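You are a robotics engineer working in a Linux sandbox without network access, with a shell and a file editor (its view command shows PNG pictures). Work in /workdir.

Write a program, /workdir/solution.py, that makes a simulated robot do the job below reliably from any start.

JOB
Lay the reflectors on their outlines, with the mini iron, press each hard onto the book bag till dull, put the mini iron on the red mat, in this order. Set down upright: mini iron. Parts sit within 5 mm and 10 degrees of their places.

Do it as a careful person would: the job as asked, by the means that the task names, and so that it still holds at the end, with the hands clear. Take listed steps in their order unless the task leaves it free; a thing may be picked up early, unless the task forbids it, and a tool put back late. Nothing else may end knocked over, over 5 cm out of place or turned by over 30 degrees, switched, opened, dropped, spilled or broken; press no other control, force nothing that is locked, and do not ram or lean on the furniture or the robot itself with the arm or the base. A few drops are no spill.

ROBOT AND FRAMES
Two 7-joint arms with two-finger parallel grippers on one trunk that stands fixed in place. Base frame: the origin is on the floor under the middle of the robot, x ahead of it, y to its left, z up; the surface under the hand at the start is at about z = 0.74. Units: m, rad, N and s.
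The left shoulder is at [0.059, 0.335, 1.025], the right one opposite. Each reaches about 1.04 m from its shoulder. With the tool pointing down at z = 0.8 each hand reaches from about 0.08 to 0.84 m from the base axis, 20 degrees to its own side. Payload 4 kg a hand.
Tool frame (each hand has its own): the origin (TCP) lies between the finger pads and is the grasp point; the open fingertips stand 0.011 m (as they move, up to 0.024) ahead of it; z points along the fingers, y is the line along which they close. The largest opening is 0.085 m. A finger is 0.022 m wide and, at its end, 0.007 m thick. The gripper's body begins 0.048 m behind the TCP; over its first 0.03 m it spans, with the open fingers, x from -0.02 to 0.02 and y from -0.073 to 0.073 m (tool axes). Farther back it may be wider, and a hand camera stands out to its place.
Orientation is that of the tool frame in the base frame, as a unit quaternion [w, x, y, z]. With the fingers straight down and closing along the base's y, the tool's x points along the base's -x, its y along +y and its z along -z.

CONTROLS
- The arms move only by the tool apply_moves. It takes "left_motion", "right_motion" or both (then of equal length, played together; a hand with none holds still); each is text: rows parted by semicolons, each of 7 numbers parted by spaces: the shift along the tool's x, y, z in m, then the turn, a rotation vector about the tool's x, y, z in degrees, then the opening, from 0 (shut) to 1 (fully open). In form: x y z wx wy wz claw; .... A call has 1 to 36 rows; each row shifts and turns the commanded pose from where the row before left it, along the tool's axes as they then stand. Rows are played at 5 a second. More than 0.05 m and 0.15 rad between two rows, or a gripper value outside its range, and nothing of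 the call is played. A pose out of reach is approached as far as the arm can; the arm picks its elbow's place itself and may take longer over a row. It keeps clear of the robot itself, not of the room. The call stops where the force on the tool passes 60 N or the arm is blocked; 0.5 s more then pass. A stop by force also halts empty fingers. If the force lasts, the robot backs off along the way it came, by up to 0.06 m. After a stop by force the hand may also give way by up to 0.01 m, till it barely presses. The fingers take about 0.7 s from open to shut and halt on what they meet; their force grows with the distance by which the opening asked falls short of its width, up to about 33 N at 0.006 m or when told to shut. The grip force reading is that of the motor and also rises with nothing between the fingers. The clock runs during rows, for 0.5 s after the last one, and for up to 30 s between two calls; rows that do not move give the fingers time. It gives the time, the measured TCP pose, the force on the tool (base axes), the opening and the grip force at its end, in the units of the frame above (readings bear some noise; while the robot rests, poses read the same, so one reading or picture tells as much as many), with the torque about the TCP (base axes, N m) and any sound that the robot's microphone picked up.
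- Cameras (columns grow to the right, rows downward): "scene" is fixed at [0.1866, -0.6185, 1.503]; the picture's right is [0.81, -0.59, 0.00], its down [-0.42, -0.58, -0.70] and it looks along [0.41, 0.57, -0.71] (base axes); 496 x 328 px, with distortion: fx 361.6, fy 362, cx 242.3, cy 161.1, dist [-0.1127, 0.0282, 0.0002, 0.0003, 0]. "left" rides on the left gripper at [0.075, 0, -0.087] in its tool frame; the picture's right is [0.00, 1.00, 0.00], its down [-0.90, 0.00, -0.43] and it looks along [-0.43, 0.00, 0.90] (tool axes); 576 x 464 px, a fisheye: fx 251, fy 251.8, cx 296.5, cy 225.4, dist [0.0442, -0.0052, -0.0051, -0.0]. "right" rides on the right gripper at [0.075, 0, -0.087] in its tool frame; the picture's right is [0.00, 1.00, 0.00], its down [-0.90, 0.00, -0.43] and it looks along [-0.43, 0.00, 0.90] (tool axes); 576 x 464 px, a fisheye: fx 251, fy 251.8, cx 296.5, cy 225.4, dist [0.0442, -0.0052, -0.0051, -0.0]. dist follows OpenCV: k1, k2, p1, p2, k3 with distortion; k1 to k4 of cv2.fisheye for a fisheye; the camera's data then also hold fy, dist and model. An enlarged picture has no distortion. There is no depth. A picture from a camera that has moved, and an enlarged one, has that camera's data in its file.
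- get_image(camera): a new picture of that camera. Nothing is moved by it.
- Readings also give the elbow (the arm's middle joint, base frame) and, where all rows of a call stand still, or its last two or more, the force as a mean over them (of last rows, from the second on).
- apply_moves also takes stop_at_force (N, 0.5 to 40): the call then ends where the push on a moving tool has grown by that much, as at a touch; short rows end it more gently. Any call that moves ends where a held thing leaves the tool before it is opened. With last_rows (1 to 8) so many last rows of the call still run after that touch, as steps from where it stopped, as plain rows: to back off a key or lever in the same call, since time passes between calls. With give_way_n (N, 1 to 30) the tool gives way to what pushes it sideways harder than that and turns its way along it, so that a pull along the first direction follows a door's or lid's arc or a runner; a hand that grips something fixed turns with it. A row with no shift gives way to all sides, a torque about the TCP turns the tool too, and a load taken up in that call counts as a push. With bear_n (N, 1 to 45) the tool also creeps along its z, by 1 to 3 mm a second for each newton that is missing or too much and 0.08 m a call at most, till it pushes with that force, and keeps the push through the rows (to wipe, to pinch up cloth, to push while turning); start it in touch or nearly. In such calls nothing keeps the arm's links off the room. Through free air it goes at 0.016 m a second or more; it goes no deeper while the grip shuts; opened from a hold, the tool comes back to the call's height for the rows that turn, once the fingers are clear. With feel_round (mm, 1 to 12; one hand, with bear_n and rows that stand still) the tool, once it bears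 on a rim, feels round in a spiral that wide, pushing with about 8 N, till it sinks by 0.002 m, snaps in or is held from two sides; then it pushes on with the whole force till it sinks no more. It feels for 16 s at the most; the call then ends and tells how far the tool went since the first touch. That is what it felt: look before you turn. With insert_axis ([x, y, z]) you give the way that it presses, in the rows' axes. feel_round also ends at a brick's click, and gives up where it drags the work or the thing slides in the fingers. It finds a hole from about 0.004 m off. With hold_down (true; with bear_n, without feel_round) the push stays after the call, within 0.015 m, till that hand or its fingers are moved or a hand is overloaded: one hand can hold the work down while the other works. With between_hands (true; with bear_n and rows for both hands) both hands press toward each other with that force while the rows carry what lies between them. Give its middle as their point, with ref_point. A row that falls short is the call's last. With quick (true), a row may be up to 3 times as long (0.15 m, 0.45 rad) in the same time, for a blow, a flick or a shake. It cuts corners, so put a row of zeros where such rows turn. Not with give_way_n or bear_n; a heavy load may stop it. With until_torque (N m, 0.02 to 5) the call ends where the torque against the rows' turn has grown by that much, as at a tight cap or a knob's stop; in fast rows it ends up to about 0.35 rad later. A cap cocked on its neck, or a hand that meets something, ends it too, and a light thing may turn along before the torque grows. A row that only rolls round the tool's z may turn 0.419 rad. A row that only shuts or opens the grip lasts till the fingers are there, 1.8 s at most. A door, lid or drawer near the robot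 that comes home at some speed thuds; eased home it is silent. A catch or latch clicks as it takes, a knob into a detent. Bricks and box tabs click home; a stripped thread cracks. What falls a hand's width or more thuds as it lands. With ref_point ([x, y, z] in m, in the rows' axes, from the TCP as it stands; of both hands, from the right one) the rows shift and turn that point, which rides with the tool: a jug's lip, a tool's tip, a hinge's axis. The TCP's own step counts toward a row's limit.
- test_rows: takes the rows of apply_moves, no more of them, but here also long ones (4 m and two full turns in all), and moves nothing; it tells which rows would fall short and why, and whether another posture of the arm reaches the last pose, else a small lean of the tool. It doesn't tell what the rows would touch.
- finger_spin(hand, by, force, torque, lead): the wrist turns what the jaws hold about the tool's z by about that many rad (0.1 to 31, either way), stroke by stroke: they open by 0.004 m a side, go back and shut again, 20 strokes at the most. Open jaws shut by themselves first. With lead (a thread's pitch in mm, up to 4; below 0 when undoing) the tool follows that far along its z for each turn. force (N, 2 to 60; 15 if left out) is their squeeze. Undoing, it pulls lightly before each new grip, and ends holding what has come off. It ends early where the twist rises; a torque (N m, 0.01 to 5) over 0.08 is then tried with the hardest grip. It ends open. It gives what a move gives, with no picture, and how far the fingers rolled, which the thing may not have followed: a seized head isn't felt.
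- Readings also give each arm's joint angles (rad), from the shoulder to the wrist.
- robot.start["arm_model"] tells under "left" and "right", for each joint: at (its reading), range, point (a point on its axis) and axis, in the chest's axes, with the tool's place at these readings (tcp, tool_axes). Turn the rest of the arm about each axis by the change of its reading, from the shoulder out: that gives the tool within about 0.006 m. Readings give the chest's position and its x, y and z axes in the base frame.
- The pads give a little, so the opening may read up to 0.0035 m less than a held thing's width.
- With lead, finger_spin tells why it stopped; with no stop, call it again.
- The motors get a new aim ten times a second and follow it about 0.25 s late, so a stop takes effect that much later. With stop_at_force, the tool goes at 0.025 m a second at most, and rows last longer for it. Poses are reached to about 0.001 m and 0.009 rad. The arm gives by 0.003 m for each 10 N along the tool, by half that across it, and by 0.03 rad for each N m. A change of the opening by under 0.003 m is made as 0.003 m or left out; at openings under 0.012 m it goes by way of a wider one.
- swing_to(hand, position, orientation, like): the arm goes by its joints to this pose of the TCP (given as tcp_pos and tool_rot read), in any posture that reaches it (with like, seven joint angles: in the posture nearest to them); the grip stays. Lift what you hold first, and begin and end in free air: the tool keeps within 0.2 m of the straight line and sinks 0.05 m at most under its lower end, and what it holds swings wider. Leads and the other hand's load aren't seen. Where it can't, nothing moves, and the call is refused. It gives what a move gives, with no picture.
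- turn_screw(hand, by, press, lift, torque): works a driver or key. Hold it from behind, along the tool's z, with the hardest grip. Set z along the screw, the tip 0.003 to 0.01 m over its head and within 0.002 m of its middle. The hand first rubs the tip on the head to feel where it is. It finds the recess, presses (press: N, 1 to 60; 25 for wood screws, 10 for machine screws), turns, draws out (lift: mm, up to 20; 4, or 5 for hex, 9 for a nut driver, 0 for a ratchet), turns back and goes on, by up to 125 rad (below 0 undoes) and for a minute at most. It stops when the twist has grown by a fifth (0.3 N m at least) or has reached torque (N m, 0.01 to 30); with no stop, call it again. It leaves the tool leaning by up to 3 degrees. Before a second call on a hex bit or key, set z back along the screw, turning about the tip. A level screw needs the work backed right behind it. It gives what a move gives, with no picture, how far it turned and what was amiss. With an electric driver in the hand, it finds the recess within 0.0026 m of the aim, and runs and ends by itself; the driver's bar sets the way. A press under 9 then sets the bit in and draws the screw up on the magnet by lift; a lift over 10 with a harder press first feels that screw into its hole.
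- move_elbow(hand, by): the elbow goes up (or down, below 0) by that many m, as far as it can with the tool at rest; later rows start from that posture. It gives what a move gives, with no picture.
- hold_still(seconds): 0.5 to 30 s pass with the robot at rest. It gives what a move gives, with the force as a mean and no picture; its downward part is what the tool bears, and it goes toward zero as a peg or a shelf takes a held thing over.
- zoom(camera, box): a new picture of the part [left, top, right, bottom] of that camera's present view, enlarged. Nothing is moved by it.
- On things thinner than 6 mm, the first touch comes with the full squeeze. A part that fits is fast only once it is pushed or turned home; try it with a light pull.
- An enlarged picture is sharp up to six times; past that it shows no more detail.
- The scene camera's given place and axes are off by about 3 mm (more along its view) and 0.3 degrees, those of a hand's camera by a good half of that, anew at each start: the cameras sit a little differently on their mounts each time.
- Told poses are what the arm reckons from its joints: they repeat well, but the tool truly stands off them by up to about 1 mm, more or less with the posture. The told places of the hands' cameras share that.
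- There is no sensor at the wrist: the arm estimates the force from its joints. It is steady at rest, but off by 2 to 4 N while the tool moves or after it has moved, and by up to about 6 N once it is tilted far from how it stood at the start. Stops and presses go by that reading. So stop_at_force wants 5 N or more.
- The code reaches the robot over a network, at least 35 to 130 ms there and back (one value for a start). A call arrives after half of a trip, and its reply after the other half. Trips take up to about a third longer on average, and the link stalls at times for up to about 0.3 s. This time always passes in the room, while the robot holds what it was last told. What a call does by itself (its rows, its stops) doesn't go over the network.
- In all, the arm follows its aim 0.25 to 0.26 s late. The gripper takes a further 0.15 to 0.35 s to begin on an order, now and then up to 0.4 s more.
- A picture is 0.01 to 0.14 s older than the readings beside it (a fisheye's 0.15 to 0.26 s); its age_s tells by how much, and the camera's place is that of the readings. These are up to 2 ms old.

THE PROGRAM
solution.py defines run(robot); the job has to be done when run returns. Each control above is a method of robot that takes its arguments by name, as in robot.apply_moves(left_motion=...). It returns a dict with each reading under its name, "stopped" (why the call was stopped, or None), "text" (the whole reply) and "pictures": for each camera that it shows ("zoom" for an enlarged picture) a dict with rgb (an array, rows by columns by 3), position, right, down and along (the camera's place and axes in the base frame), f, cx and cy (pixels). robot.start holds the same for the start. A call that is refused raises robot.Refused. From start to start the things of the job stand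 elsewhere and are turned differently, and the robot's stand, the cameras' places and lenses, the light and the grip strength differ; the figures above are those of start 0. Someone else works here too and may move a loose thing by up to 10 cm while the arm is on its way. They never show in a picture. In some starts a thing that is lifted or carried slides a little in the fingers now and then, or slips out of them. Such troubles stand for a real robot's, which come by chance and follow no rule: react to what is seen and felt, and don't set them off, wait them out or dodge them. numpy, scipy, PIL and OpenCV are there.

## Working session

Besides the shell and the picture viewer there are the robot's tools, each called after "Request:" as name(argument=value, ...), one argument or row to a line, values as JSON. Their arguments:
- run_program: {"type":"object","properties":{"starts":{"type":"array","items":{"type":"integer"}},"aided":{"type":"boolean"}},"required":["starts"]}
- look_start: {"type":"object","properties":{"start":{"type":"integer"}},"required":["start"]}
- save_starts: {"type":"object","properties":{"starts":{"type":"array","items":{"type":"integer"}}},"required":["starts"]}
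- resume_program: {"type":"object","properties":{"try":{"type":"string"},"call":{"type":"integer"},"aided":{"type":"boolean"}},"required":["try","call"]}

Start 0 reads:
time: 0.0
left_tcp_pos: [0.5104, 0.1842, 1.0373]
left_tool_rot: [0.0, 0.001, 1.0, 0.0]
left_force: [-0.1, 0.1, 0.0]
left_ft_torque: [-0.01, -0.03, -0.01]
left_opening: 0.0853
left_finger_force: 0.0
left_joint angles: [-0.18, 0.531, -0.833, 1.353, 0.387, 1.424, 2.505]
left_elbow: [0.2642, 0.3749, 1.39]
right_tcp_pos: [0.5135, -0.3605, 1.0088]
right_tool_rot: [0.001, 0.0, 1.0, 0.0]
right_force: [0.0, 0.0, -0.1]
right_ft_torque: [-0.01, 0.01, 0.02]
right_opening: 0.0853
right_finger_force: 0.0
right_joint angles: [0.576, 0.504, 1.019, 1.534, -0.438, 1.346, -2.656]
right_elbow: [0.2388, -0.2237, 1.3899]
chest position: [0.0001, 0.0001, 1.0248]
chest axes: [[1.0, 0.0, 0.0], [0.0, 1.0, 0.0], [0.0, 0.0, 1.0]]
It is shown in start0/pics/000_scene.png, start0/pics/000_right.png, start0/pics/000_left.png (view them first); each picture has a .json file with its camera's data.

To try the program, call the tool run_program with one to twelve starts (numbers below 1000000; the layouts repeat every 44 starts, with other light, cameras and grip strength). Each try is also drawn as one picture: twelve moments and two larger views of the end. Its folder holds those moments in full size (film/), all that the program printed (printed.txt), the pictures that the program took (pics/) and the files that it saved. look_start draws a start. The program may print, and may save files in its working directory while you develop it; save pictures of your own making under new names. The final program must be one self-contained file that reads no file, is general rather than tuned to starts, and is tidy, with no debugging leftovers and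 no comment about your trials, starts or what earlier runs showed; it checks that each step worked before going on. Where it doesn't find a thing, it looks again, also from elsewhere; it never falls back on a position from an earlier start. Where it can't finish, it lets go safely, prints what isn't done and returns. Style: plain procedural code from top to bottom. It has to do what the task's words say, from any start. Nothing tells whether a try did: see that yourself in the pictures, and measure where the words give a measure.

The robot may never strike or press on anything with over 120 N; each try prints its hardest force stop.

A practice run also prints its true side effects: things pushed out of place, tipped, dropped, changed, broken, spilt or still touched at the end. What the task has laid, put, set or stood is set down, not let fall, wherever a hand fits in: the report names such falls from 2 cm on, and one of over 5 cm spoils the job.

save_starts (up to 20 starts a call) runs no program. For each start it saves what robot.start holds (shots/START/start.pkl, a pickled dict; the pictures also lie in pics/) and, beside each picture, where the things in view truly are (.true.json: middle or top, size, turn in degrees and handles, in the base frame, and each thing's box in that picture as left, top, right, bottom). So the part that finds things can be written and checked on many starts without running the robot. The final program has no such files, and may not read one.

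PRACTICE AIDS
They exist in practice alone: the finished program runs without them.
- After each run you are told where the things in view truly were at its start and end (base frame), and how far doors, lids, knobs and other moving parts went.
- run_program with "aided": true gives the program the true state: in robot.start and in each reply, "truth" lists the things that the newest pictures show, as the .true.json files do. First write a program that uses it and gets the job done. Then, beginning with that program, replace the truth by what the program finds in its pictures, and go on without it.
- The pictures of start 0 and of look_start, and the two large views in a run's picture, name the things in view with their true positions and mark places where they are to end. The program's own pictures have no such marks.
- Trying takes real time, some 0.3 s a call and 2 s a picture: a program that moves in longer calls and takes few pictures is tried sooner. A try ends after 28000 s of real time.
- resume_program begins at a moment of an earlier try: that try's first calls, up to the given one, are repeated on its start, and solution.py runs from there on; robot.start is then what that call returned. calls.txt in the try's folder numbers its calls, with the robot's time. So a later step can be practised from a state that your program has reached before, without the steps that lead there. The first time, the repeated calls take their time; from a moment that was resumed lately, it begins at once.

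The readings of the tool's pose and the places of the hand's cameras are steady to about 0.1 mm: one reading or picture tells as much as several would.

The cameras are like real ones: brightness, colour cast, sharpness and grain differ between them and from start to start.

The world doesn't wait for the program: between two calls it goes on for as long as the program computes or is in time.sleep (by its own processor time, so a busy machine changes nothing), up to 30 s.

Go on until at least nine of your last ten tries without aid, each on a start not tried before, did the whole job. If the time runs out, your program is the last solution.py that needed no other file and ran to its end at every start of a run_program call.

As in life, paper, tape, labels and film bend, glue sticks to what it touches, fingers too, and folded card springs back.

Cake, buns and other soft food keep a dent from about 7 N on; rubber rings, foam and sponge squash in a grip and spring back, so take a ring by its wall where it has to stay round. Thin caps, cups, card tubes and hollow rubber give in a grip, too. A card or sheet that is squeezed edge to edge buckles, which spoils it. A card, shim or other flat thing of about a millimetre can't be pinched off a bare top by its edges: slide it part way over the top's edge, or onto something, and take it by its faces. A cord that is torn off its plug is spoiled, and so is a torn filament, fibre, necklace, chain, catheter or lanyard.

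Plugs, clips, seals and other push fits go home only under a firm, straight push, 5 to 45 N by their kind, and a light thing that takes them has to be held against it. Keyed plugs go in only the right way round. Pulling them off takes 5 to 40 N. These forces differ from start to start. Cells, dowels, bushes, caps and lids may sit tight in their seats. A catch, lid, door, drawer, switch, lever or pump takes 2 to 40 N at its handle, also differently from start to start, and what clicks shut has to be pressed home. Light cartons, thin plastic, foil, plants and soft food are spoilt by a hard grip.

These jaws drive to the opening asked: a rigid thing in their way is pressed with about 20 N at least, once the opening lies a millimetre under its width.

```bash
cd /workdir; ls -laR . | head -50; cat start0/pics/*.json
```

```text
.:
total 16
drwxr-xr-x  4 agent agent 4096 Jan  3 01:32 .
drwxr-xr-x 22 root  root  4096 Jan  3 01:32 ..
drwxr-xr-x  2 agent agent 4096 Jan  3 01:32 pics
drwxr-xr-x  3 agent agent 4096 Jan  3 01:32 start0

./pics:
total 8
drwxr-xr-x 2 agent agent 4096 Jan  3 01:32 .
drwxr-xr-x 4 agent agent 4096 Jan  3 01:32 ..

./start0:
total 12
drwxr-xr-x 3 agent agent 4096 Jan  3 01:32 .
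drwxr-xr-x 4 agent agent 4096 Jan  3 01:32 ..
drwxr-xr-x 2 agent agent 4096 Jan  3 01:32 pics

./start0/pics:
total 968
drwxr-xr-x 2 agent agent   4096 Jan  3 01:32 .
drwxr-xr-x 3 agent agent   4096 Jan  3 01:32 ..
-rw-r--r-- 1 agent agent    270 Jan  1  1970 000_left.json
-rw-r--r-- 1 agent agent 380118 Jan  1  1970 000_left.png
-rw-r--r-- 1 agent agent    272 Jan  1  1970 000_right.json
-rw-r--r-- 1 agent agent 320981 Jan  1  1970 000_right.png
-rw-r--r-- 1 agent agent    275 Jan  1  1970 000_scene.json
-rw-r--r-- 1 agent agent 264464 Jan  1  1970 000_scene.png
{"position": [0.4367, 0.184, 1.125], "right": [0.0018, 1.0, -0.0026], "down": [0.9027, -0.0005, 0.4302], "along": [0.4302, -0.0031, -0.9027], "f": 251.0, "cx": 296.5, "cy": 225.4, "fy": 251.8, "dist": [0.0442, -0.0052, -0.0051, -0.0], "model": "fisheye", "age_s": 0.188}{"position": [0.4402, -0.3604, 1.096], "right": [0.0012, 1.0, -0.0015], "down": [0.9017, -0.0005, 0.4325], "along": [0.4325, -0.0019, -0.9017], "f": 251.0, "cx": 296.5, "cy": 225.4, "fy": 251.8, "dist": [0.0442, -0.0052, -0.0051, -0.0], "model": "fisheye", "age_s": 0.223}{"position": [0.1866, -0.6185, 1.503], "right": [0.8088, -0.5881, 0.0], "down": [-0.4194, -0.5769, -0.701], "along": [0.4122, 0.5669, -0.7132], "f": 361.6, "cx": 242.3, "cy": 161.1, "fy": 362.0, "dist": [-0.1127, 0.0282, 0.0002, 0.0003, 0], "model": "radial", "age_s": 0.045}
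```

View /workdir/start0/pics/000_scene.png

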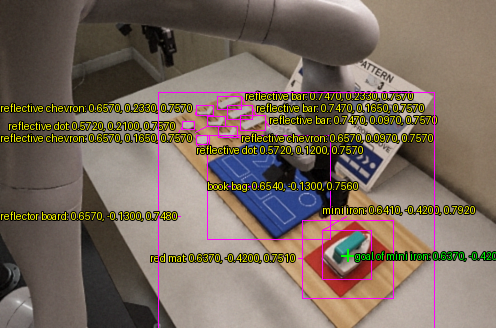

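View /workdir/start0/pics/000_right.png

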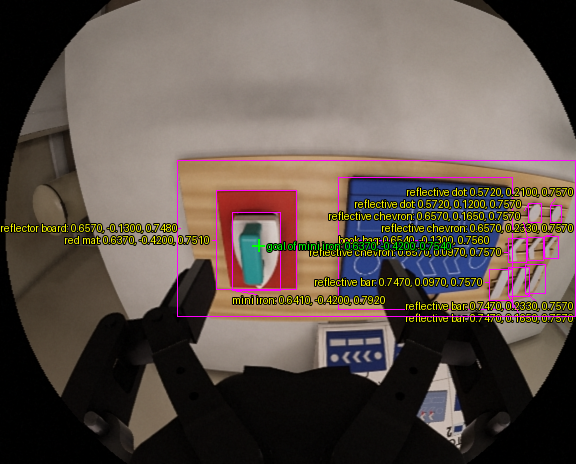

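View /workdir/start0/pics/000_left.png

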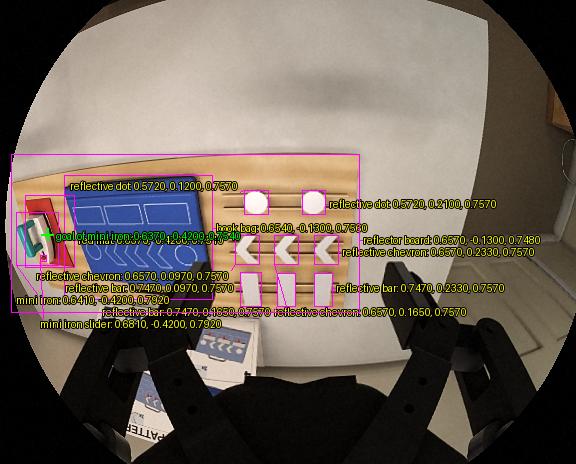

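Request:
save_starts(
  starts=[0,1,2,3,4,5,6,7,8,9,10,11,12,13,14,15,16,17,18,19],
)

```text
shots/0: start.pkl, pics/000_scene.true.json, pics/000_right.true.json, pics/000_left.true.json
shots/1: start.pkl, pics/000_scene.true.json, pics/000_right.true.json, pics/000_left.true.json
shots/2: start.pkl, pics/000_scene.true.json, pics/000_right.true.json, pics/000_left.true.json
shots/3: start.pkl, pics/000_scene.true.json, pics/000_right.true.json, pics/000_left.true.json
shots/4: start.pkl, pics/000_scene.true.json, pics/000_right.true.json, pics/000_left.true.json
shots/5: start.pkl, pics/000_scene.true.json, pics/000_right.true.json, pics/000_left.true.json
shots/6: start.pkl, pics/000_scene.true.json, pics/000_right.true.json, pics/000_left.true.json
shots/7: start.pkl, pics/000_scene.true.json, pics/000_right.true.json, pics/000_left.true.json
shots/8: start.pkl, pics/000_scene.true.json, pics/000_right.true.json, pics/000_left.true.json
shots/9: start.pkl, pics/000_scene.true.json, pics/000_right.true.json, pics/000_left.true.json
shots/10: start.pkl, pics/000_scene.true.json, pics/000_right.true.json, pics/000_left.true.json
shots/11: start.pkl, pics/000_scene.true.json, pics/000_right.true.json, pics/000_left.true.json
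shots/12: start.pkl, pics/000_scene.true.json, pics/000_right.true.json, pics/000_left.true.json
shots/13: start.pkl, pics/000_scene.true.json, pics/000_right.true.json, pics/000_left.true.json
shots/14: start.pkl, pics/000_scene.true.json, pics/000_right.true.json, pics/000_left.true.json
shots/15: start.pkl, pics/000_scene.true.json, pics/000_right.true.json, pics/000_left.true.json
shots/16: start.pkl, pics/000_scene.true.json, pics/000_right.true.json, pics/000_left.true.json
shots/17: start.pkl, pics/000_scene.true.json, pics/000_right.true.json, pics/000_left.true.json
shots/18: start.pkl, pics/000_scene.true.json, pics/000_right.true.json, pics/000_left.true.json
shots/19: start.pkl, pics/000_scene.true.json, pics/000_right.true.json, pics/000_left.true.json
```

Request:
look_start(
  start=1,
)

```text
time: 0.0
left_tcp_pos: [0.5031, 0.2033, 1.0088]
left_tool_rot: [0.0, 0.001, 1.0, 0.0]
left_force: [0.0, 0.0, 0.1]
left_ft_torque: [-0.01, -0.01, 0.0]
left_opening: 0.0852
left_finger_force: 0.1
left_joint angles: [-0.305, 0.574, -0.979, 1.459, 0.48, 1.361, 2.445]
left_elbow: [0.271, 0.4051, 1.3809]
right_tcp_pos: [0.4931, -0.229, 1.0165]
right_tool_rot: [0.001, 0.0, 1.0, 0.0]
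right_force: [0.0, 0.0, -0.1]
right_ft_torque: [0.0, 0.0, 0.0]
right_opening: 0.0852
right_finger_force: 0.1
right_joint angles: [-0.436, 0.576, -1.103, 1.499, 0.518, 1.384, 2.442]
right_elbow: [0.26, -0.4332, 1.3811]
chest position: [-0.0002, -0.0001, 1.0247]
chest axes: [[1.0, 0.0004, 0.0], [-0.0004, 1.0, 0.0], [0.0, 0.0, 1.0]]
pictures: runs/002_start1/pics/000_scene.png, runs/002_start1/pics/000_right.png, runs/002_start1/pics/000_left.png
```

```bash
cd /workdir; ls -R shots/0; cat shots/0/pics/000_left.true.json; echo; cat shots/1/pics/000_left.true.json; python3 -c "
import pickle
d=pickle.load(open('shots/0/start.pkl','rb'))
for k,v in d.items():
    if k=='pictures':
        for c,p in v.items(): print(c,{a:(b if a!='rgb' else b.shape) for a,b in p.items()})
    else: print(k,repr(v))
"; nproc; python3 -c "import cv2,scipy,numpy,sys;print(cv2.__version__,scipy.__version__,numpy.__version__,sys.version)"
```

```text
shots/0:
pics
start.pkl

shots/0/pics:
000_left.json
000_left.png
000_left.true.json
000_right.json
000_right.png
000_right.true.json
000_scene.json
000_scene.png
000_scene.true.json
{"time_s": 0.0, "things": [{"name": "book bag", "centre": [0.654, -0.13, 0.756], "size": [0.31, 0.254, 0.017], "yaw": -90.0, "tilt": 0, "foot_top_z": [0.748, 0.765], "box": [64, 175, 212, 299]}, {"name": "reflective chevron", "centre": [0.657, 0.233, 0.757], "size": [0.041, 0.056, 0.002], "yaw": -90.0, "tilt": 0, "foot_top_z": [0.756, 0.758], "box": [314, 235, 338, 264]}, {"name": "reflective chevron", "centre": [0.657, 0.165, 0.757], "size": [0.041, 0.056, 0.002], "yaw": -90.0, "tilt": 0, "foot_top_z": [0.756, 0.758], "box": [274, 235, 298, 264]}, {"name": "reflective chevron", "centre": [0.657, 0.097, 0.757], "size": [0.041, 0.056, 0.002], "yaw": -90.0, "tilt": 0, "foot_top_z":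 [0.756, 0.758], "box": [235, 235, 259, 264]}, {"name": "reflective dot", "centre": [0.572, 0.21, 0.757], "size": [0.038, 0.038, 0.002], "yaw": -90.0, "tilt": 0, "foot_top_z": [0.756, 0.758], "box": [302, 190, 325, 214]}, {"name": "reflective dot", "centre": [0.572, 0.12, 0.757], "size": [0.038, 0.038, 0.002], "yaw": -90.0, "tilt": 0, "foot_top_z": [0.756, 0.758], "box": [244, 190, 268, 214]}, {"name": "reflective bar", "centre": [0.747, 0.233, 0.757], "size": [0.032, 0.08, 0.002], "yaw": -90.0, "tilt": 0, "foot_top_z": [0.756, 0.758], "box": [314, 273, 332, 306]}, {"name": "reflective bar", "centre": [0.747, 0.165, 0.757], "size": [0.032, 0.08, 0.002], "yaw": -90.0, "tilt": 0, "foot_top_z": [0.756, 0.758], "box": [277, 273, 295, 306]}, {"name": "reflective bar", "centre": [0.747, 0.097, 0.757], "size": [0.032, 0.08, 0.002], "yaw": -90.0, "tilt": 0, "foot_top_z": [0.756, 0.758], "box": [240, 272, 261, 306]}, {"name": "mini iron", "centre": [0.641, -0.42, 0.792], "size": [0.123, 0.07, 0.076], "yaw": 0.0, "tilt": 0, "foot_top_z": [0.754, 0.83], "handles": [[0.62, -0.42, 0.82]], "box": [16, 212, 58, 265]}, {"name": "red mat", "top": [0.637, -0.42, 0.754], "size": [0.18, 0.12], "yaw": 0.0}, {"name": "mini iron slider", "centre": [0.681, -0.42, 0.792], "moves": "slides", "axis": [1.0, 0.0, 0.0], "now": 0.011, "shut_open": [0.0, 0.011], "box": [40, 255, 46, 261]}, {"name": "red mat", "centre": [0.637, -0.42, 0.751], "size": [0.18, 0.12, 0.005], "yaw": 0.0, "tilt": 0, "foot_top_z": [0.749, 0.754], "box": [25, 195, 74, 267]}, {"name": "reflector board", "centre": [0.657, -0.13, 0.748], "size": [0.82, 0.32, 0.016], "yaw": -90.0, "tilt": 0, "foot_top_z": [0.74, 0.756], "box": [11, 154, 359, 312]}]}
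{"time_s": 0.0, "things": [{"name": "book bag", "centre": [0.604, -0.03, 0.756], "size": [0.31, 0.254, 0.017], "yaw": -90.0, "tilt": 0, "foot_top_z": [0.748, 0.765], "box": [73, 148, 252, 294]}, {"name": "reflective chevron", "centre": [0.607, 0.333, 0.757], "size": [0.041, 0.056, 0.002], "yaw": -90.0, "tilt": 0, "foot_top_z": [0.756, 0.758], "box": [365, 219, 393, 251]}, {"name": "reflective chevron", "centre": [0.607, 0.265, 0.757], "size": [0.041, 0.056, 0.002], "yaw": -90.0, "tilt": 0, "foot_top_z": [0.756, 0.758], "box": [323, 219, 350, 252]}, {"name": "reflective chevron", "centre": [0.607, 0.197, 0.757], "size": [0.041, 0.056, 0.002], "yaw": -90.0, "tilt": 0, "foot_top_z": [0.756, 0.758], "box": [278, 219, 305, 252]}, {"name": "reflective dot", "centre": [0.522, 0.31, 0.757], "size": [0.038, 0.038, 0.002], "yaw": -90.0, "tilt": 0, "foot_top_z": [0.756, 0.758], "box": [357, 169, 384, 196]}, {"name": "reflective dot", "centre": [0.522, 0.22, 0.757], "size": [0.038, 0.038, 0.002], "yaw": -90.0, "tilt": 0, "foot_top_z": [0.756, 0.758], "box": [294, 168, 321, 194]}, {"name": "reflective bar", "centre": [0.697, 0.333, 0.757], "size": [0.032, 0.08, 0.002], "yaw": -90.0, "tilt": 0, "foot_top_z": [0.756, 0.758], "box": [358, 262, 382, 299]}, {"name": "reflective bar", "centre": [0.697, 0.265, 0.757], "size": [0.032, 0.08, 0.002], "yaw": -90.0, "tilt": 0, "foot_top_z": [0.756, 0.758], "box": [321, 263, 343, 300]}, {"name": "reflective bar", "centre": [0.697, 0.197, 0.757], "size": [0.032, 0.08, 0.002], "yaw": -90.0, "tilt": 0, "foot_top_z": [0.756, 0.758], "box": [282, 263, 301, 300]}, {"name": "mini iron", "centre": [0.591, -0.32, 0.792], "size": [0.123, 0.07, 0.076], "yaw": 0.0, "tilt": 0, "foot_top_z": [0.754, 0.83], "handles": [[0.571, -0.32, 0.82]], "box": [17, 196, 63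, 258]}, {"name": "red mat", "top": [0.587, -0.32, 0.754], "size": [0.18, 0.12], "yaw": 0.0}, {"name": "mini iron slider", "centre": [0.631, -0.32, 0.792], "moves": "slides", "axis": [1.0, 0.0, 0.0], "now": 0.011, "shut_open": [0.0, 0.011], "box": [43, 247, 50, 254]}, {"name": "red mat", "centre": [0.587, -0.32, 0.751], "size": [0.18, 0.12, 0.005], "yaw": 0.0, "tilt": 0, "foot_top_z": [0.749, 0.754], "box": [26, 176, 83, 260]}, {"name": "reflector board", "centre": [0.607, -0.03, 0.748], "size": [0.82, 0.32, 0.016], "yaw": -90.0, "tilt": 0, "foot_top_z": [0.74, 0.756], "box": [11, 132, 419, 303]}]}stopped None
text 'time: 0.0\nleft_tcp_pos: [0.5104, 0.1842, 1.0373]\nleft_tool_rot: [0.0, 0.001, 1.0, 0.0]\nleft_force: [-0.1, 0.1, 0.0]\nleft_ft_torque: [-0.01, -0.03, -0.01]\nleft_opening: 0.0853\nleft_finger_force: 0.0\nleft_joint angles: [-0.18, 0.531, -0.833, 1.353, 0.387, 1.424, 2.505]\nleft_elbow: [0.2642, 0.3749, 1.39]\nright_tcp_pos: [0.5135, -0.3605, 1.0088]\nright_tool_rot: [0.001, 0.0, 1.0, 0.0]\nright_force: [0.0, 0.0, -0.1]\nright_ft_torque: [-0.01, 0.01, 0.02]\nright_opening: 0.0853\nright_finger_force: 0.0\nright_joint angles: [0.576, 0.504, 1.019, 1.534, -0.438, 1.346, -2.656]\nright_elbow: [0.2388, -0.2237, 1.3899]\nchest position: [0.0001, 0.0001, 1.0248]\nchest axes: [[1.0, 0.0, 0.0], [0.0, 1.0, 0.0], [0.0, 0.0, 1.0]]'
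time 0.0
left_tcp_pos [0.5104, 0.1842, 1.0373]
left_tool_rot [0.0, 0.001, 1.0, 0.0]
left_force [-0.1, 0.1, 0.0]
left_ft_torque [-0.01, -0.03, -0.01]
left_opening 0.0853
left_finger_force 0.0
left_joint angles [-0.18, 0.531, -0.833, 1.353, 0.387, 1.424, 2.505]
left_elbow [0.2642, 0.3749, 1.39]
right_tcp_pos [0.5135, -0.3605, 1.0088]
right_tool_rot [0.001, 0.0, 1.0, 0.0]
right_force [0.0, 0.0, -0.1]
right_ft_torque [-0.01, 0.01, 0.02]
right_opening 0.0853
right_finger_force 0.0
right_joint angles [0.576, 0.504, 1.019, 1.534, -0.438, 1.346, -2.656]
right_elbow [0.2388, -0.2237, 1.3899]
chest position [0.0001, 0.0001, 1.0248]
chest axes [[1.0, 0.0, 0.0], [0.0, 1.0, 0.0], [0.0, 0.0, 1.0]]
scene {'position': array([ 0.1866, -0.6185,  1.503 ]), 'right': array([ 0.8088, -0.5881,  0.    ]), 'down': array([-0.4194, -0.5769, -0.701 ]), 'along': array([ 0.4122,  0.5669, -0.7132]), 'f': 361.6, 'cx': 242.3, 'cy': 161.1, 'fy': 362.0, 'dist': array([-0.1127,  0.0282,  0.0002,  0.0003,  0.    ]), 'model': 'radial', 'age_s': 0.045, 'rgb': (328, 496, 3)}
right {'position': array([ 0.4402, -0.3604,  1.096 ]), 'right': array([ 0.0012,  1.    , -0.0015]), 'down': array([ 9.017e-01, -5.000e-04,  4.325e-01]), 'along': array([ 0.4325, -0.0019, -0.9017]), 'f': 251.0, 'cx': 296.5, 'cy': 225.4, 'fy': 251.8, 'dist': array([ 0.0442, -0.0052, -0.0051, -0.    ]), 'model': 'fisheye', 'age_s': 0.223, 'rgb': (464, 576, 3)}
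left {'position': array([0.4367, 0.184 , 1.125 ]), 'right': array([ 0.0018,  1.    , -0.0026]), 'down': array([ 9.027e-01, -5.000e-04,  4.302e-01]), 'along': array([ 0.4302, -0.0031, -0.9027]), 'f': 251.0, 'cx': 296.5, 'cy': 225.4, 'fy': 251.8, 'dist': array([ 0.0442, -0.0052, -0.0051, -0.    ]), 'model': 'fisheye', 'age_s': 0.188, 'rgb': (464, 576, 3)}
arm_model {'left': {'at': [-0.18064, 0.53093, -0.83339, 1.35211, 0.38799, 1.42471, 2.50472], 'range': [[-3.05433, 3.05433], [-2.19911, 2.19911], [-3.05433, 3.05433], [0.03491, 2.53073], [-3.05433, 3.05433], [-2.04204, 2.04204], [-3.05433, 3.05433]], 'point': [[0.06, 0.33, -0.1284], [0.059, 0.3353, 0.0], [0.1627, 0.3607, 0.1814], [0.2642, 0.3749, 0.3652], [0.4266, 0.2471, 0.3373], [0.5107, 0.1845, 0.322], [0.5106, 0.1843, 0.1545]], 'axis': [[0.0, 0.0, -1.0], [-0.1796, 0.9837, 0.0], [0.4981, 0.0909, 0.8623], [0.5072, 0.7761, -0.3748], [0.7947, -0.5894, -0.1453], [0.5957, 0.8032, -0.0004], [-0.0001, -0.0005, -1.0]], 'slides': [False, False, False, False, False, False, False], 'tcp': [0.5106, 0.1842, 0.0125], 'tool_axes': [[-1.0, 0.0012, 0.0001], [0.0012, 1.0, -0.0005], [-0.0001, -0.0005, -1.0]]}, 'right': {'at': [0.57613, 0.50492, 1.0191, 1.53432, -0.43773, 1.34582, -2.65674], 'range': [[-3.05433, 3.05433], [-2.19911, 2.19911], [-3.05433, 3.05433], [0.03491, 2.53073], [-3.05433, 3.05433], [-2.04204, 2.04204], [-3.05433, 3.05433]], 'point': [[0.06, -0.33, -0.1284], [0.0629, -0.3345, 0.0], [0.1517, -0.2844, 0.1841], [0.2393, -0.2236, 0.3656], [0.4213, -0.3129, 0.3168], [0.5127, -0.3609, 0.2934], [0.5132, -0.3606, 0.1259]], 'axis': [[0.0, 0.0, 1.0], [-0.5447, 0.8386, 0.0], [-0.4057, -0.2635, -0.8752], [0.3396, 0.8456, -0.412], [-0.8628, 0.4544, 0.2215], [0.4663, 0.8846, 0.0015], [-0.0021, -0.0006, 1.0]], 'slides': [False, False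, False, False, False, False, False], 'tcp': [0.5135, -0.3606, -0.0161], 'tool_axes': [[-1.0, 0.0002, -0.0021], [0.0002, 1.0, 0.0006], [0.0021, 0.0006, -1.0]]}}
2
4.12.0 1.16.1 2.3.5 3.13.15 (main, Aug  5 2026, 12:25:43) [GCC 15.3.0]
```

View /workdir/runs/002_start1/pics/000_scene.png

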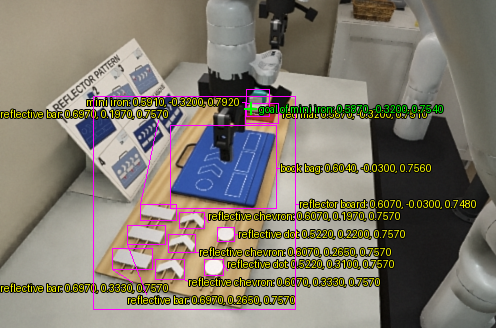

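Request:
save_starts(
  starts=[20,21,22,23,24,25,26,27,28,29,30,31,32,33,34,35,36,37,38,39],
)

```text
shots/20: start.pkl, pics/000_scene.true.json, pics/000_right.true.json, pics/000_left.true.json
shots/21: start.pkl, pics/000_scene.true.json, pics/000_right.true.json, pics/000_left.true.json
shots/22: start.pkl, pics/000_scene.true.json, pics/000_right.true.json, pics/000_left.true.json
shots/23: start.pkl, pics/000_scene.true.json, pics/000_right.true.json, pics/000_left.true.json
shots/24: start.pkl, pics/000_scene.true.json, pics/000_right.true.json, pics/000_left.true.json
shots/25: start.pkl, pics/000_scene.true.json, pics/000_right.true.json, pics/000_left.true.json
shots/26: start.pkl, pics/000_scene.true.json, pics/000_right.true.json, pics/000_left.true.json
shots/27: start.pkl, pics/000_scene.true.json, pics/000_right.true.json, pics/000_left.true.json
shots/28: start.pkl, pics/000_scene.true.json, pics/000_right.true.json, pics/000_left.true.json
shots/29: start.pkl, pics/000_scene.true.json, pics/000_right.true.json, pics/000_left.true.json
shots/30: start.pkl, pics/000_scene.true.json, pics/000_right.true.json, pics/000_left.true.json
shots/31: start.pkl, pics/000_scene.true.json, pics/000_right.true.json, pics/000_left.true.json
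shots/32: start.pkl, pics/000_scene.true.json, pics/000_right.true.json, pics/000_left.true.json
shots/33: start.pkl, pics/000_scene.true.json, pics/000_right.true.json, pics/000_left.true.json
shots/34: start.pkl, pics/000_scene.true.json, pics/000_right.true.json, pics/000_left.true.json
shots/35: start.pkl, pics/000_scene.true.json, pics/000_right.true.json, pics/000_left.true.json
shots/36: start.pkl, pics/000_scene.true.json, pics/000_right.true.json, pics/000_left.true.json
shots/37: start.pkl, pics/000_scene.true.json, pics/000_right.true.json, pics/000_left.true.json
shots/38: start.pkl, pics/000_scene.true.json, pics/000_right.true.json, pics/000_left.true.json
shots/39: start.pkl, pics/000_scene.true.json, pics/000_right.true.json, pics/000_left.true.json
```

Request:
save_starts(
  starts=[40,41,42,43,44,45,46,47],
)

```text
shots/40: start.pkl, pics/000_scene.true.json, pics/000_right.true.json, pics/000_left.true.json
shots/41: start.pkl, pics/000_scene.true.json, pics/000_right.true.json, pics/000_left.true.json
shots/42: start.pkl, pics/000_scene.true.json, pics/000_right.true.json, pics/000_left.true.json
shots/43: start.pkl, pics/000_scene.true.json, pics/000_right.true.json, pics/000_left.true.json
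shots/44: start.pkl, pics/000_scene.true.json, pics/000_right.true.json, pics/000_left.true.json
shots/45: start.pkl, pics/000_scene.true.json, pics/000_right.true.json, pics/000_left.true.json
shots/46: start.pkl, pics/000_scene.true.json, pics/000_right.true.json, pics/000_left.true.json
shots/47: start.pkl, pics/000_scene.true.json, pics/000_right.true.json, pics/000_left.true.json
```

```bash
cd /workdir; mkdir -p dev; cat > dev/summ.py <<'E'
import pickle, json, numpy as np, cv2, glob
for s in range(48):
    d=pickle.load(open(f'shots/{s}/start.pkl','rb'))
    th={}
    for c in ['scene','left','right']:
        for t in json.load(open(f'shots/{s}/pics/000_{c}.true.json'))['things']:
            if 'centre' in t: th[(t['name'],tuple(t['centre']))]=t
    o=[]
    names={}
    for (n,c),t in th.items():
        names[n]=names.get(n,0)+1
        if n in('book bag','mini iron','reflector board'): o.append(f"{n[-4:]} {c} {t['yaw']}")
    print(s,d['left_tcp_pos'],d['right_tcp_pos'],' | '.join(sorted(o)),[ (n[-5:],k) for n,k in sorted(names.items()) if 'reflective' in n],[n for n in names if n not in('book bag','mini iron','reflector board','red mat','mini iron slider') and 'reflective' not in n], d['pictures']['scene']['position'])
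for c in ['scene','left','right']:
  for k in range(3):
    ims=[pickle.load(open(f'shots/{s}/start.pkl','rb'))['pictures'][c]['rgb'] for s in range(k*16,k*16+16)]
    ims=[cv2.resize(i,(480,360)) for i in ims]
    m=np.vstack([np.hstack(ims[r*4:r*4+4]) for r in range(4)])
    cv2.imwrite(f'dev/m_{c}_{k}.png',m[...,::-1])
E
python3 dev/summ.py
```

```text
0 [0.5104, 0.1842, 1.0373] [0.5135, -0.3605, 1.0088]  bag (0.654, -0.13, 0.756) -90.0 | iron (0.641, -0.42, 0.792) 0.0 | oard (0.657, -0.13, 0.748) -90.0 [('e bar', 3), ('evron', 3), ('e dot', 2)] [] [ 0.1866 -0.6185  1.503 ]
1 [0.5031, 0.2033, 1.0088] [0.4931, -0.229, 1.0165]  bag (0.604, -0.03, 0.756) -90.0 | iron (0.591, -0.32, 0.792) 0.0 | oard (0.607, -0.03, 0.748) -90.0 [('e bar', 3), ('evron', 3), ('e dot', 2)] [] [0.3685 0.6989 1.3848]
2 [0.4647, 0.2819, 1.0628] [0.505, -0.2008, 1.026]  bag (0.604, 0.02, 0.756) -90.0 | iron (0.591, -0.27, 0.792) 0.0 | oard (0.607, 0.02, 0.748) -90.0 [('e bar', 3), ('evron', 3), ('e dot', 2)] [] [0.3828 0.7086 1.4491]
3 [0.5011, 0.2113, 1.0377] [0.486, -0.2423, 1.0424]  bag (0.604, -0.08, 0.756) -90.0 | iron (0.591, -0.37, 0.792) 0.0 | oard (0.607, -0.08, 0.748) -90.0 [('e bar', 3), ('evron', 3), ('e dot', 2)] [] [ 0.3302 -0.7827  1.3584]
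4 [0.4365, 0.1448, 1.0662] [0.4699, -0.2731, 1.029]  bag (0.604, -0.13, 0.756) -90.0 | iron (0.591, -0.42, 0.792) 0.0 | oard (0.607, -0.13, 0.748) -90.0 [('e bar', 3), ('evron', 3), ('e dot', 2)] [] [ 0.1591 -0.7137  1.4361]
5 [0.4245, 0.1758, 1.0627] [0.5014, -0.2099, 1.041]  bag (0.604, -0.03, 0.756) -90.0 | iron (0.591, -0.32, 0.792) 0.0 | oard (0.607, -0.03, 0.748) -90.0 [('e bar', 3), ('evron', 3), ('e dot', 2)] [] [-0.0541  0.7537  2.2203]
6 [0.43, 0.1629, 1.0954] [0.494, -0.2265, 1.0264]  bag (0.604, -0.03, 0.756) -90.0 | iron (0.591, -0.32, 0.792) 0.0 | oard (0.607, -0.03, 0.748) -90.0 [('e bar', 3), ('evron', 3), ('e dot', 2)] [] [ 0.1027 -0.9829  1.5527]
7 [0.4444, 0.1179, 1.0829] [0.4196, -0.1876, 1.1154]  bag (0.604, -0.08, 0.756) -90.0 | iron (0.591, -0.37, 0.792) 0.0 | oard (0.607, -0.08, 0.748) -90.0 [('e bar', 3), ('evron', 3), ('e dot', 2)] [] [-0.1116 -1.2007  1.919 ]
8 [0.515, 0.29, 1.046] [0.5207, -0.1554, 1.0241]  bag (0.604, -0.03, 0.756) -90.0 | iron (0.591, -0.32, 0.792) 0.0 | oard (0.607, -0.03, 0.748) -90.0 [('e bar', 3), ('evron', 3), ('e dot', 2)] ['reflector leaflet'] [0.2274 0.7759 1.1338]
9 [0.453, 0.3002, 1.0677] [0.4347, -0.1493, 1.0966]  bag (0.654, 0.02, 0.756) -90.0 | iron (0.641, -0.27, 0.792) 0.0 [('e bar', 3), ('evron', 3), ('e dot', 2)] [] [0.0885 1.1858 1.9755]
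10 [0.4467, 0.1065, 1.0388] [0.4994, -0.2134, 1.0141]  bag (0.604, -0.08, 0.756) -90.0 | iron (0.591, -0.37, 0.792) 0.0 | oard (0.607, -0.08, 0.748) -90.0 [('e bar', 3), ('evron', 3), ('e dot', 2)] ['reflector leaflet'] [0.2295 0.5509 1.4514]
11 [0.5093, 0.19, 1.0333] [0.5209, -0.1541, 1.0214]  bag (0.604, -0.03, 0.756) -90.0 | iron (0.591, -0.32, 0.792) 0.0 | oard (0.607, -0.03, 0.748) -90.0 [('e bar', 3), ('evron', 3), ('e dot', 2)] ['reflector leaflet'] [0.2202 0.815  1.7524]
12 [0.4653, 0.2805, 1.0467] [0.4512, -0.0896, 1.0817]  bag (0.654, 0.07, 0.756) -90.0 | iron (0.641, -0.22, 0.792) 0.0 | oard (0.657, 0.07, 0.748) -90.0 [('e bar', 3), ('evron', 3), ('e dot', 2)] [] [-1.0000e-03  9.0890e-01  1.6211e+00]
13 [0.4263, 0.1722, 1.1039] [0.4145, -0.1993, 1.0883]  bag (0.604, -0.03, 0.756) -90.0 | iron (0.591, -0.32, 0.792) 0.0 | oard (0.607, -0.03, 0.748) -90.0 [('e bar', 3), ('evron', 3), ('e dot', 2)] [] [0.3179 0.7037 1.4017]
14 [0.4208, 0.1841, 1.0982] [0.5111, -0.1846, 1.0479]  bag (0.604, -0.03, 0.756) -90.0 | iron (0.591, -0.32, 0.792) 0.0 | oard (0.607, -0.03, 0.748) -90.0 [('e bar', 3), ('evron', 3), ('e dot', 2)] ['reflector leaflet'] [ 0.222  -0.6967  1.3945]
15 [0.4997, 0.2139, 1.0161] [0.4405, -0.1322, 1.062]  bag (0.604, -0.03, 0.756) -90.0 | iron (0.591, -0.32, 0.792) 0.0 | oard (0.607, -0.03, 0.748) -90.0 [('e bar', 3), ('evron', 3), ('e dot', 2)] [] [ 0.3657 -0.5053  1.6139]
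16 [0.4262, 0.1737, 1.0602] [0.4667, -0.2792, 1.0344]  bag (0.654, -0.08, 0.756) -90.0 | iron (0.641, -0.37, 0.792) 0.0 | oard (0.657, -0.08, 0.748) -90.0 [('e bar', 3), ('evron', 3), ('e dot', 2)] [] [0.4208 0.5585 1.5016]
17 [0.5202, 0.4015, 1.0495] [0.4473, -0.1054, 1.0824]  bag (0.654, 0.07, 0.756) -90.0 | iron (0.641, -0.22, 0.792) 0.0 | oard (0.657, 0.07, 0.748) -90.0 [('e bar', 3), ('evron', 3), ('e dot', 2)] [] [ 0.1282 -0.5416  1.341 ]
18 [0.4412, 0.1289, 1.1078] [0.502, -0.2075, 1.018]  bag (0.604, -0.08, 0.756) -90.0 | iron (0.591, -0.37, 0.792) 0.0 | oard (0.607, -0.08, 0.748) -90.0 [('e bar', 3), ('evron', 3), ('e dot', 2)] ['reflector leaflet'] [0.3581 0.6537 1.424 ]
19 [0.4671, 0.2779, 1.0114] [0.4394, -0.1364, 1.0467]  bag (0.654, 0.02, 0.756) -90.0 | iron (0.641, -0.27, 0.792) 0.0 | oard (0.657, 0.02, 0.748) -90.0 [('e bar', 3), ('evron', 3), ('e dot', 2)] [] [0.391  0.6788 1.472 ]
20 [0.4429, 0.1242, 1.0633] [0.4913, -0.2327, 1.0707]  bag (0.654, -0.13, 0.756) -90.0 | iron (0.641, -0.42, 0.792) 0.0 | oard (0.657, -0.13, 0.748) -90.0 [('e bar', 3), ('evron', 3), ('e dot', 2)] [] [0.398  0.4437 1.5685]
21 [0.4126, 0.2023, 1.0795] [0.4498, -0.0952, 1.0397]  bag (0.604, 0.02, 0.756) -90.0 | iron (0.591, -0.27, 0.792) 0.0 | oard (0.607, 0.02, 0.748) -90.0 [('e bar', 3), ('evron', 3), ('e dot', 2)] [] [0.165  0.6344 1.4547]
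22 [0.4888, 0.2366, 1.0557] [0.4373, -0.1422, 1.1017]  bag (0.654, -0.03, 0.756) -90.0 | iron (0.641, -0.32, 0.792) 0.0 | oard (0.657, -0.03, 0.748) -90.0 [('e bar', 3), ('evron', 3), ('e dot', 2)] [] [ 0.2055 -0.9498  1.6428]
23 [0.4918, 0.2325, 1.038] [0.4288, -0.166, 1.0824]  bag (0.604, -0.03, 0.756) -90.0 | iron (0.591, -0.32, 0.792) 0.0 | oard (0.607, -0.03, 0.748) -90.0 [('e bar', 3), ('evron', 3), ('e dot', 2)] [] [ 0.0672 -0.925   1.6074]
24 [0.5136, 0.1783, 1.0116] [0.4292, -0.1665, 1.0986]  bag (0.604, -0.08, 0.756) -90.0 | iron (0.591, -0.37, 0.792) 0.0 | oard (0.607, -0.08, 0.748) -90.0 [('e bar', 3), ('evron', 3), ('e dot', 2)] [] [0.3771 0.765  1.1982]
25 [0.2882, 0.5919, 1.0767] [0.4328, -0.1547, 1.0828]  bag (0.654, 0.02, 0.756) -90.0 | iron (0.641, -0.27, 0.792) 0.0 | oard (0.657, 0.02, 0.748) -90.0 [('e bar', 3), ('evron', 3), ('e dot', 2)] [] [-0.1737  1.1028  2.1861]
26 [0.4474, 0.107, 1.1057] [0.465, -0.2815, 1.0462]  bag (0.654, -0.13, 0.756) -90.0 | iron (0.641, -0.42, 0.792) 0.0 | oard (0.657, -0.13, 0.748) -90.0 [('e bar', 3), ('evron', 3), ('e dot', 2)] [] [0.4213 0.5854 1.4516]
27 [0.4147, 0.1984, 1.1135] [0.4505, -0.0924, 1.0777]  bag (0.604, 0.02, 0.756) -90.0 | iron (0.591, -0.27, 0.792) 0.0 | oard (0.607, 0.02, 0.748) -90.0 [('e bar', 3), ('evron', 3), ('e dot', 2)] [] [ 0.1688 -0.6279  1.4017]
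28 [0.5029, 0.2053, 1.0161] [0.436, -0.1446, 1.088]  bag (0.654, -0.03, 0.756) -90.0 | iron (0.641, -0.32, 0.792) 0.0 | oard (0.657, -0.03, 0.748) -90.0 [('e bar', 3), ('evron', 3), ('e dot', 2)] [] [ 0.3153 -0.7193  1.3812]
29 [0.4764, 0.2601, 1.0723] [0.4273, -0.1688, 1.0889]  bag (0.604, -0.03, 0.756) -90.0 | iron (0.591, -0.32, 0.792) 0.0 | oard (0.607, -0.03, 0.748) -90.0 [('e bar', 3), ('evron', 3), ('e dot', 2)] [] [ 0.3112 -0.7025  1.4289]
30 [0.4107, 0.2062, 1.0958] [0.4231, -0.1802, 1.1]  bag (0.654, -0.03, 0.756) -90.0 | iron (0.641, -0.32, 0.792) 0.0 [('e bar', 3), ('evron', 3), ('e dot', 2)] [] [ 0.2478 -0.72    1.3466]
31 [0.5045, 0.2026, 1.0186] [0.4994, -0.2139, 1.0212]  bag (0.604, -0.03, 0.756) -90.0 | iron (0.591, -0.32, 0.792) 0.0 | oard (0.607, -0.03, 0.748) -90.0 [('e bar', 3), ('evron', 3), ('e dot', 2)] [] [0.1409 0.949  1.5614]
32 [0.4901, 0.2354, 1.0277] [0.4197, -0.1886, 1.0686]  bag (0.604, -0.03, 0.756) -90.0 | iron (0.591, -0.32, 0.792) 0.0 | oard (0.607, -0.03, 0.748) -90.0 [('e bar', 3), ('evron', 3), ('e dot', 2)] [] [ 0.3602 -0.2644  1.7362]
33 [0.5006, 0.211, 1.0099] [0.4944, -0.2256, 1.015]  bag (0.604, -0.03, 0.756) -90.0 | iron (0.591, -0.32, 0.792) 0.0 | oard (0.607, -0.03, 0.748) -90.0 [('e bar', 3), ('evron', 3), ('e dot', 2)] [] [0.031  0.9049 2.1532]
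34 [0.4005, 0.2262, 1.1153] [0.5011, -0.2104, 1.0081]  bag (0.604, -0.03, 0.756) -90.0 | iron (0.591, -0.32, 0.792) 0.0 | oard (0.607, -0.03, 0.748) -90.0 [('e bar', 3), ('evron', 3), ('e dot', 2)] ['reflector leaflet'] [0.1709 0.634  1.4284]
35 [0.5102, 0.1865, 1.0384] [0.5111, -0.1842, 1.0427]  bag (0.604, -0.03, 0.756) -90.0 | iron (0.591, -0.32, 0.792) 0.0 | oard (0.607, -0.03, 0.748) -90.0 [('e bar', 3), ('evron', 3), ('e dot', 2)] ['reflector leaflet'] [0.1559 0.8367 1.7083]
36 [0.4879, 0.2398, 1.0586] [0.4078, -0.2108, 1.0864]  bag (0.604, -0.03, 0.756) -90.0 | iron (0.591, -0.32, 0.792) 0.0 | oard (0.607, -0.03, 0.748) -90.0 [('e bar', 3), ('evron', 3), ('e dot', 2)] [] [ 0.3809 -0.7472  1.3867]
37 [0.5129, 0.1817, 1.0439] [0.4241, -0.178, 1.1044]  bag (0.604, -0.03, 0.756) -90.0 | iron (0.591, -0.32, 0.792) 0.0 | oard (0.607, -0.03, 0.748) -90.0 [('e bar', 3), ('evron', 3), ('e dot', 2)] [] [ 0.0133 -0.8289  1.7036]
38 [0.4006, 0.2253, 1.0965] [0.4855, -0.2459, 1.0759]  bag (0.604, -0.03, 0.756) -90.0 | iron (0.591, -0.32, 0.792) 0.0 | oard (0.607, -0.03, 0.748) -90.0 [('e bar', 3), ('evron', 3), ('e dot', 2)] [] [0.3246 0.666  1.4541]
39 [0.4841, 0.2466, 1.0658] [0.487, -0.2402, 1.0645]  bag (0.604, -0.03, 0.756) -90.0 | iron (0.591, -0.32, 0.792) 0.0 | oard (0.607, -0.03, 0.748) -90.0 [('e bar', 3), ('evron', 3), ('e dot', 2)] [] [ 0.3479 -0.7162  1.4044]
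40 [0.4292, 0.1646, 1.0949] [0.4982, -0.2166, 1.0065]  bag (0.604, -0.03, 0.756) -90.0 | iron (0.591, -0.32, 0.792) 0.0 | oard (0.607, -0.03, 0.748) -90.0 [('e bar', 3), ('evron', 3), ('e dot', 2)] [] [0.174  0.6662 1.3678]
41 [0.5138, 0.1778, 1.0289] [0.5201, -0.1559, 1.0098]  bag (0.604, -0.03, 0.756) -90.0 | iron (0.591, -0.32, 0.792) 0.0 | oard (0.607, -0.03, 0.748) -90.0 [('e bar', 3), ('evron', 3), ('e dot', 2)] ['reflector leaflet'] [0.2837 0.6286 1.4507]
42 [0.4278, 0.1697, 1.0838] [0.4308, -0.1617, 1.0588]  bag (0.604, -0.03, 0.756) -90.0 | iron (0.591, -0.32, 0.792) 0.0 | oard (0.607, -0.03, 0.748) -90.0 [('e bar', 3), ('evron', 3), ('e dot', 2)] [] [0.3329 0.6763 1.4329]
43 [0.484, 0.2467, 1.0267] [0.4842, -0.2472, 1.0704]  bag (0.604, -0.03, 0.756) -90.0 | iron (0.591, -0.32, 0.792) 0.0 | oard (0.607, -0.03, 0.748) -90.0 [('e bar', 3), ('evron', 3), ('e dot', 2)] [] [ 0.1966 -0.0964  1.7232]
44 [0.4515, 0.0846, 1.0717] [0.4821, -0.2507, 1.0769]  bag (0.654, -0.13, 0.756) -90.0 | iron (0.641, -0.42, 0.792) 0.0 | oard (0.657, -0.13, 0.748) -90.0 [('e bar', 3), ('evron', 3), ('e dot', 2)] [] [0.4317 0.3883 1.6209]
45 [0.4932, 0.2287, 1.0086] [0.4225, -0.1814, 1.0706]  bag (0.604, -0.03, 0.756) -90.0 | iron (0.591, -0.32, 0.792) 0.0 | oard (0.607, -0.03, 0.748) -90.0 [('e bar', 3), ('evron', 3), ('e dot', 2)] [] [0.2994 0.656  1.4293]
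46 [0.4817, 0.2515, 1.0512] [0.5286, -0.1227, 1.0082]  bag (0.604, 0.02, 0.756) -90.0 | iron (0.591, -0.27, 0.792) 0.0 | oard (0.607, 0.02, 0.748) -90.0 [('e bar', 3), ('evron', 3), ('e dot', 2)] ['reflector leaflet'] [ 0.3585 -0.2497  1.7121]
47 [0.4292, 0.1641, 1.0806] [0.4661, -0.2804, 1.0912]  bag (0.604, -0.08, 0.756) -90.0 | iron (0.591, -0.37, 0.792) 0.0 | oard (0.607, -0.08, 0.748) -90.0 [('e bar', 3), ('evron', 3), ('e dot', 2)] [] [0.1779 0.847  1.6714]
```

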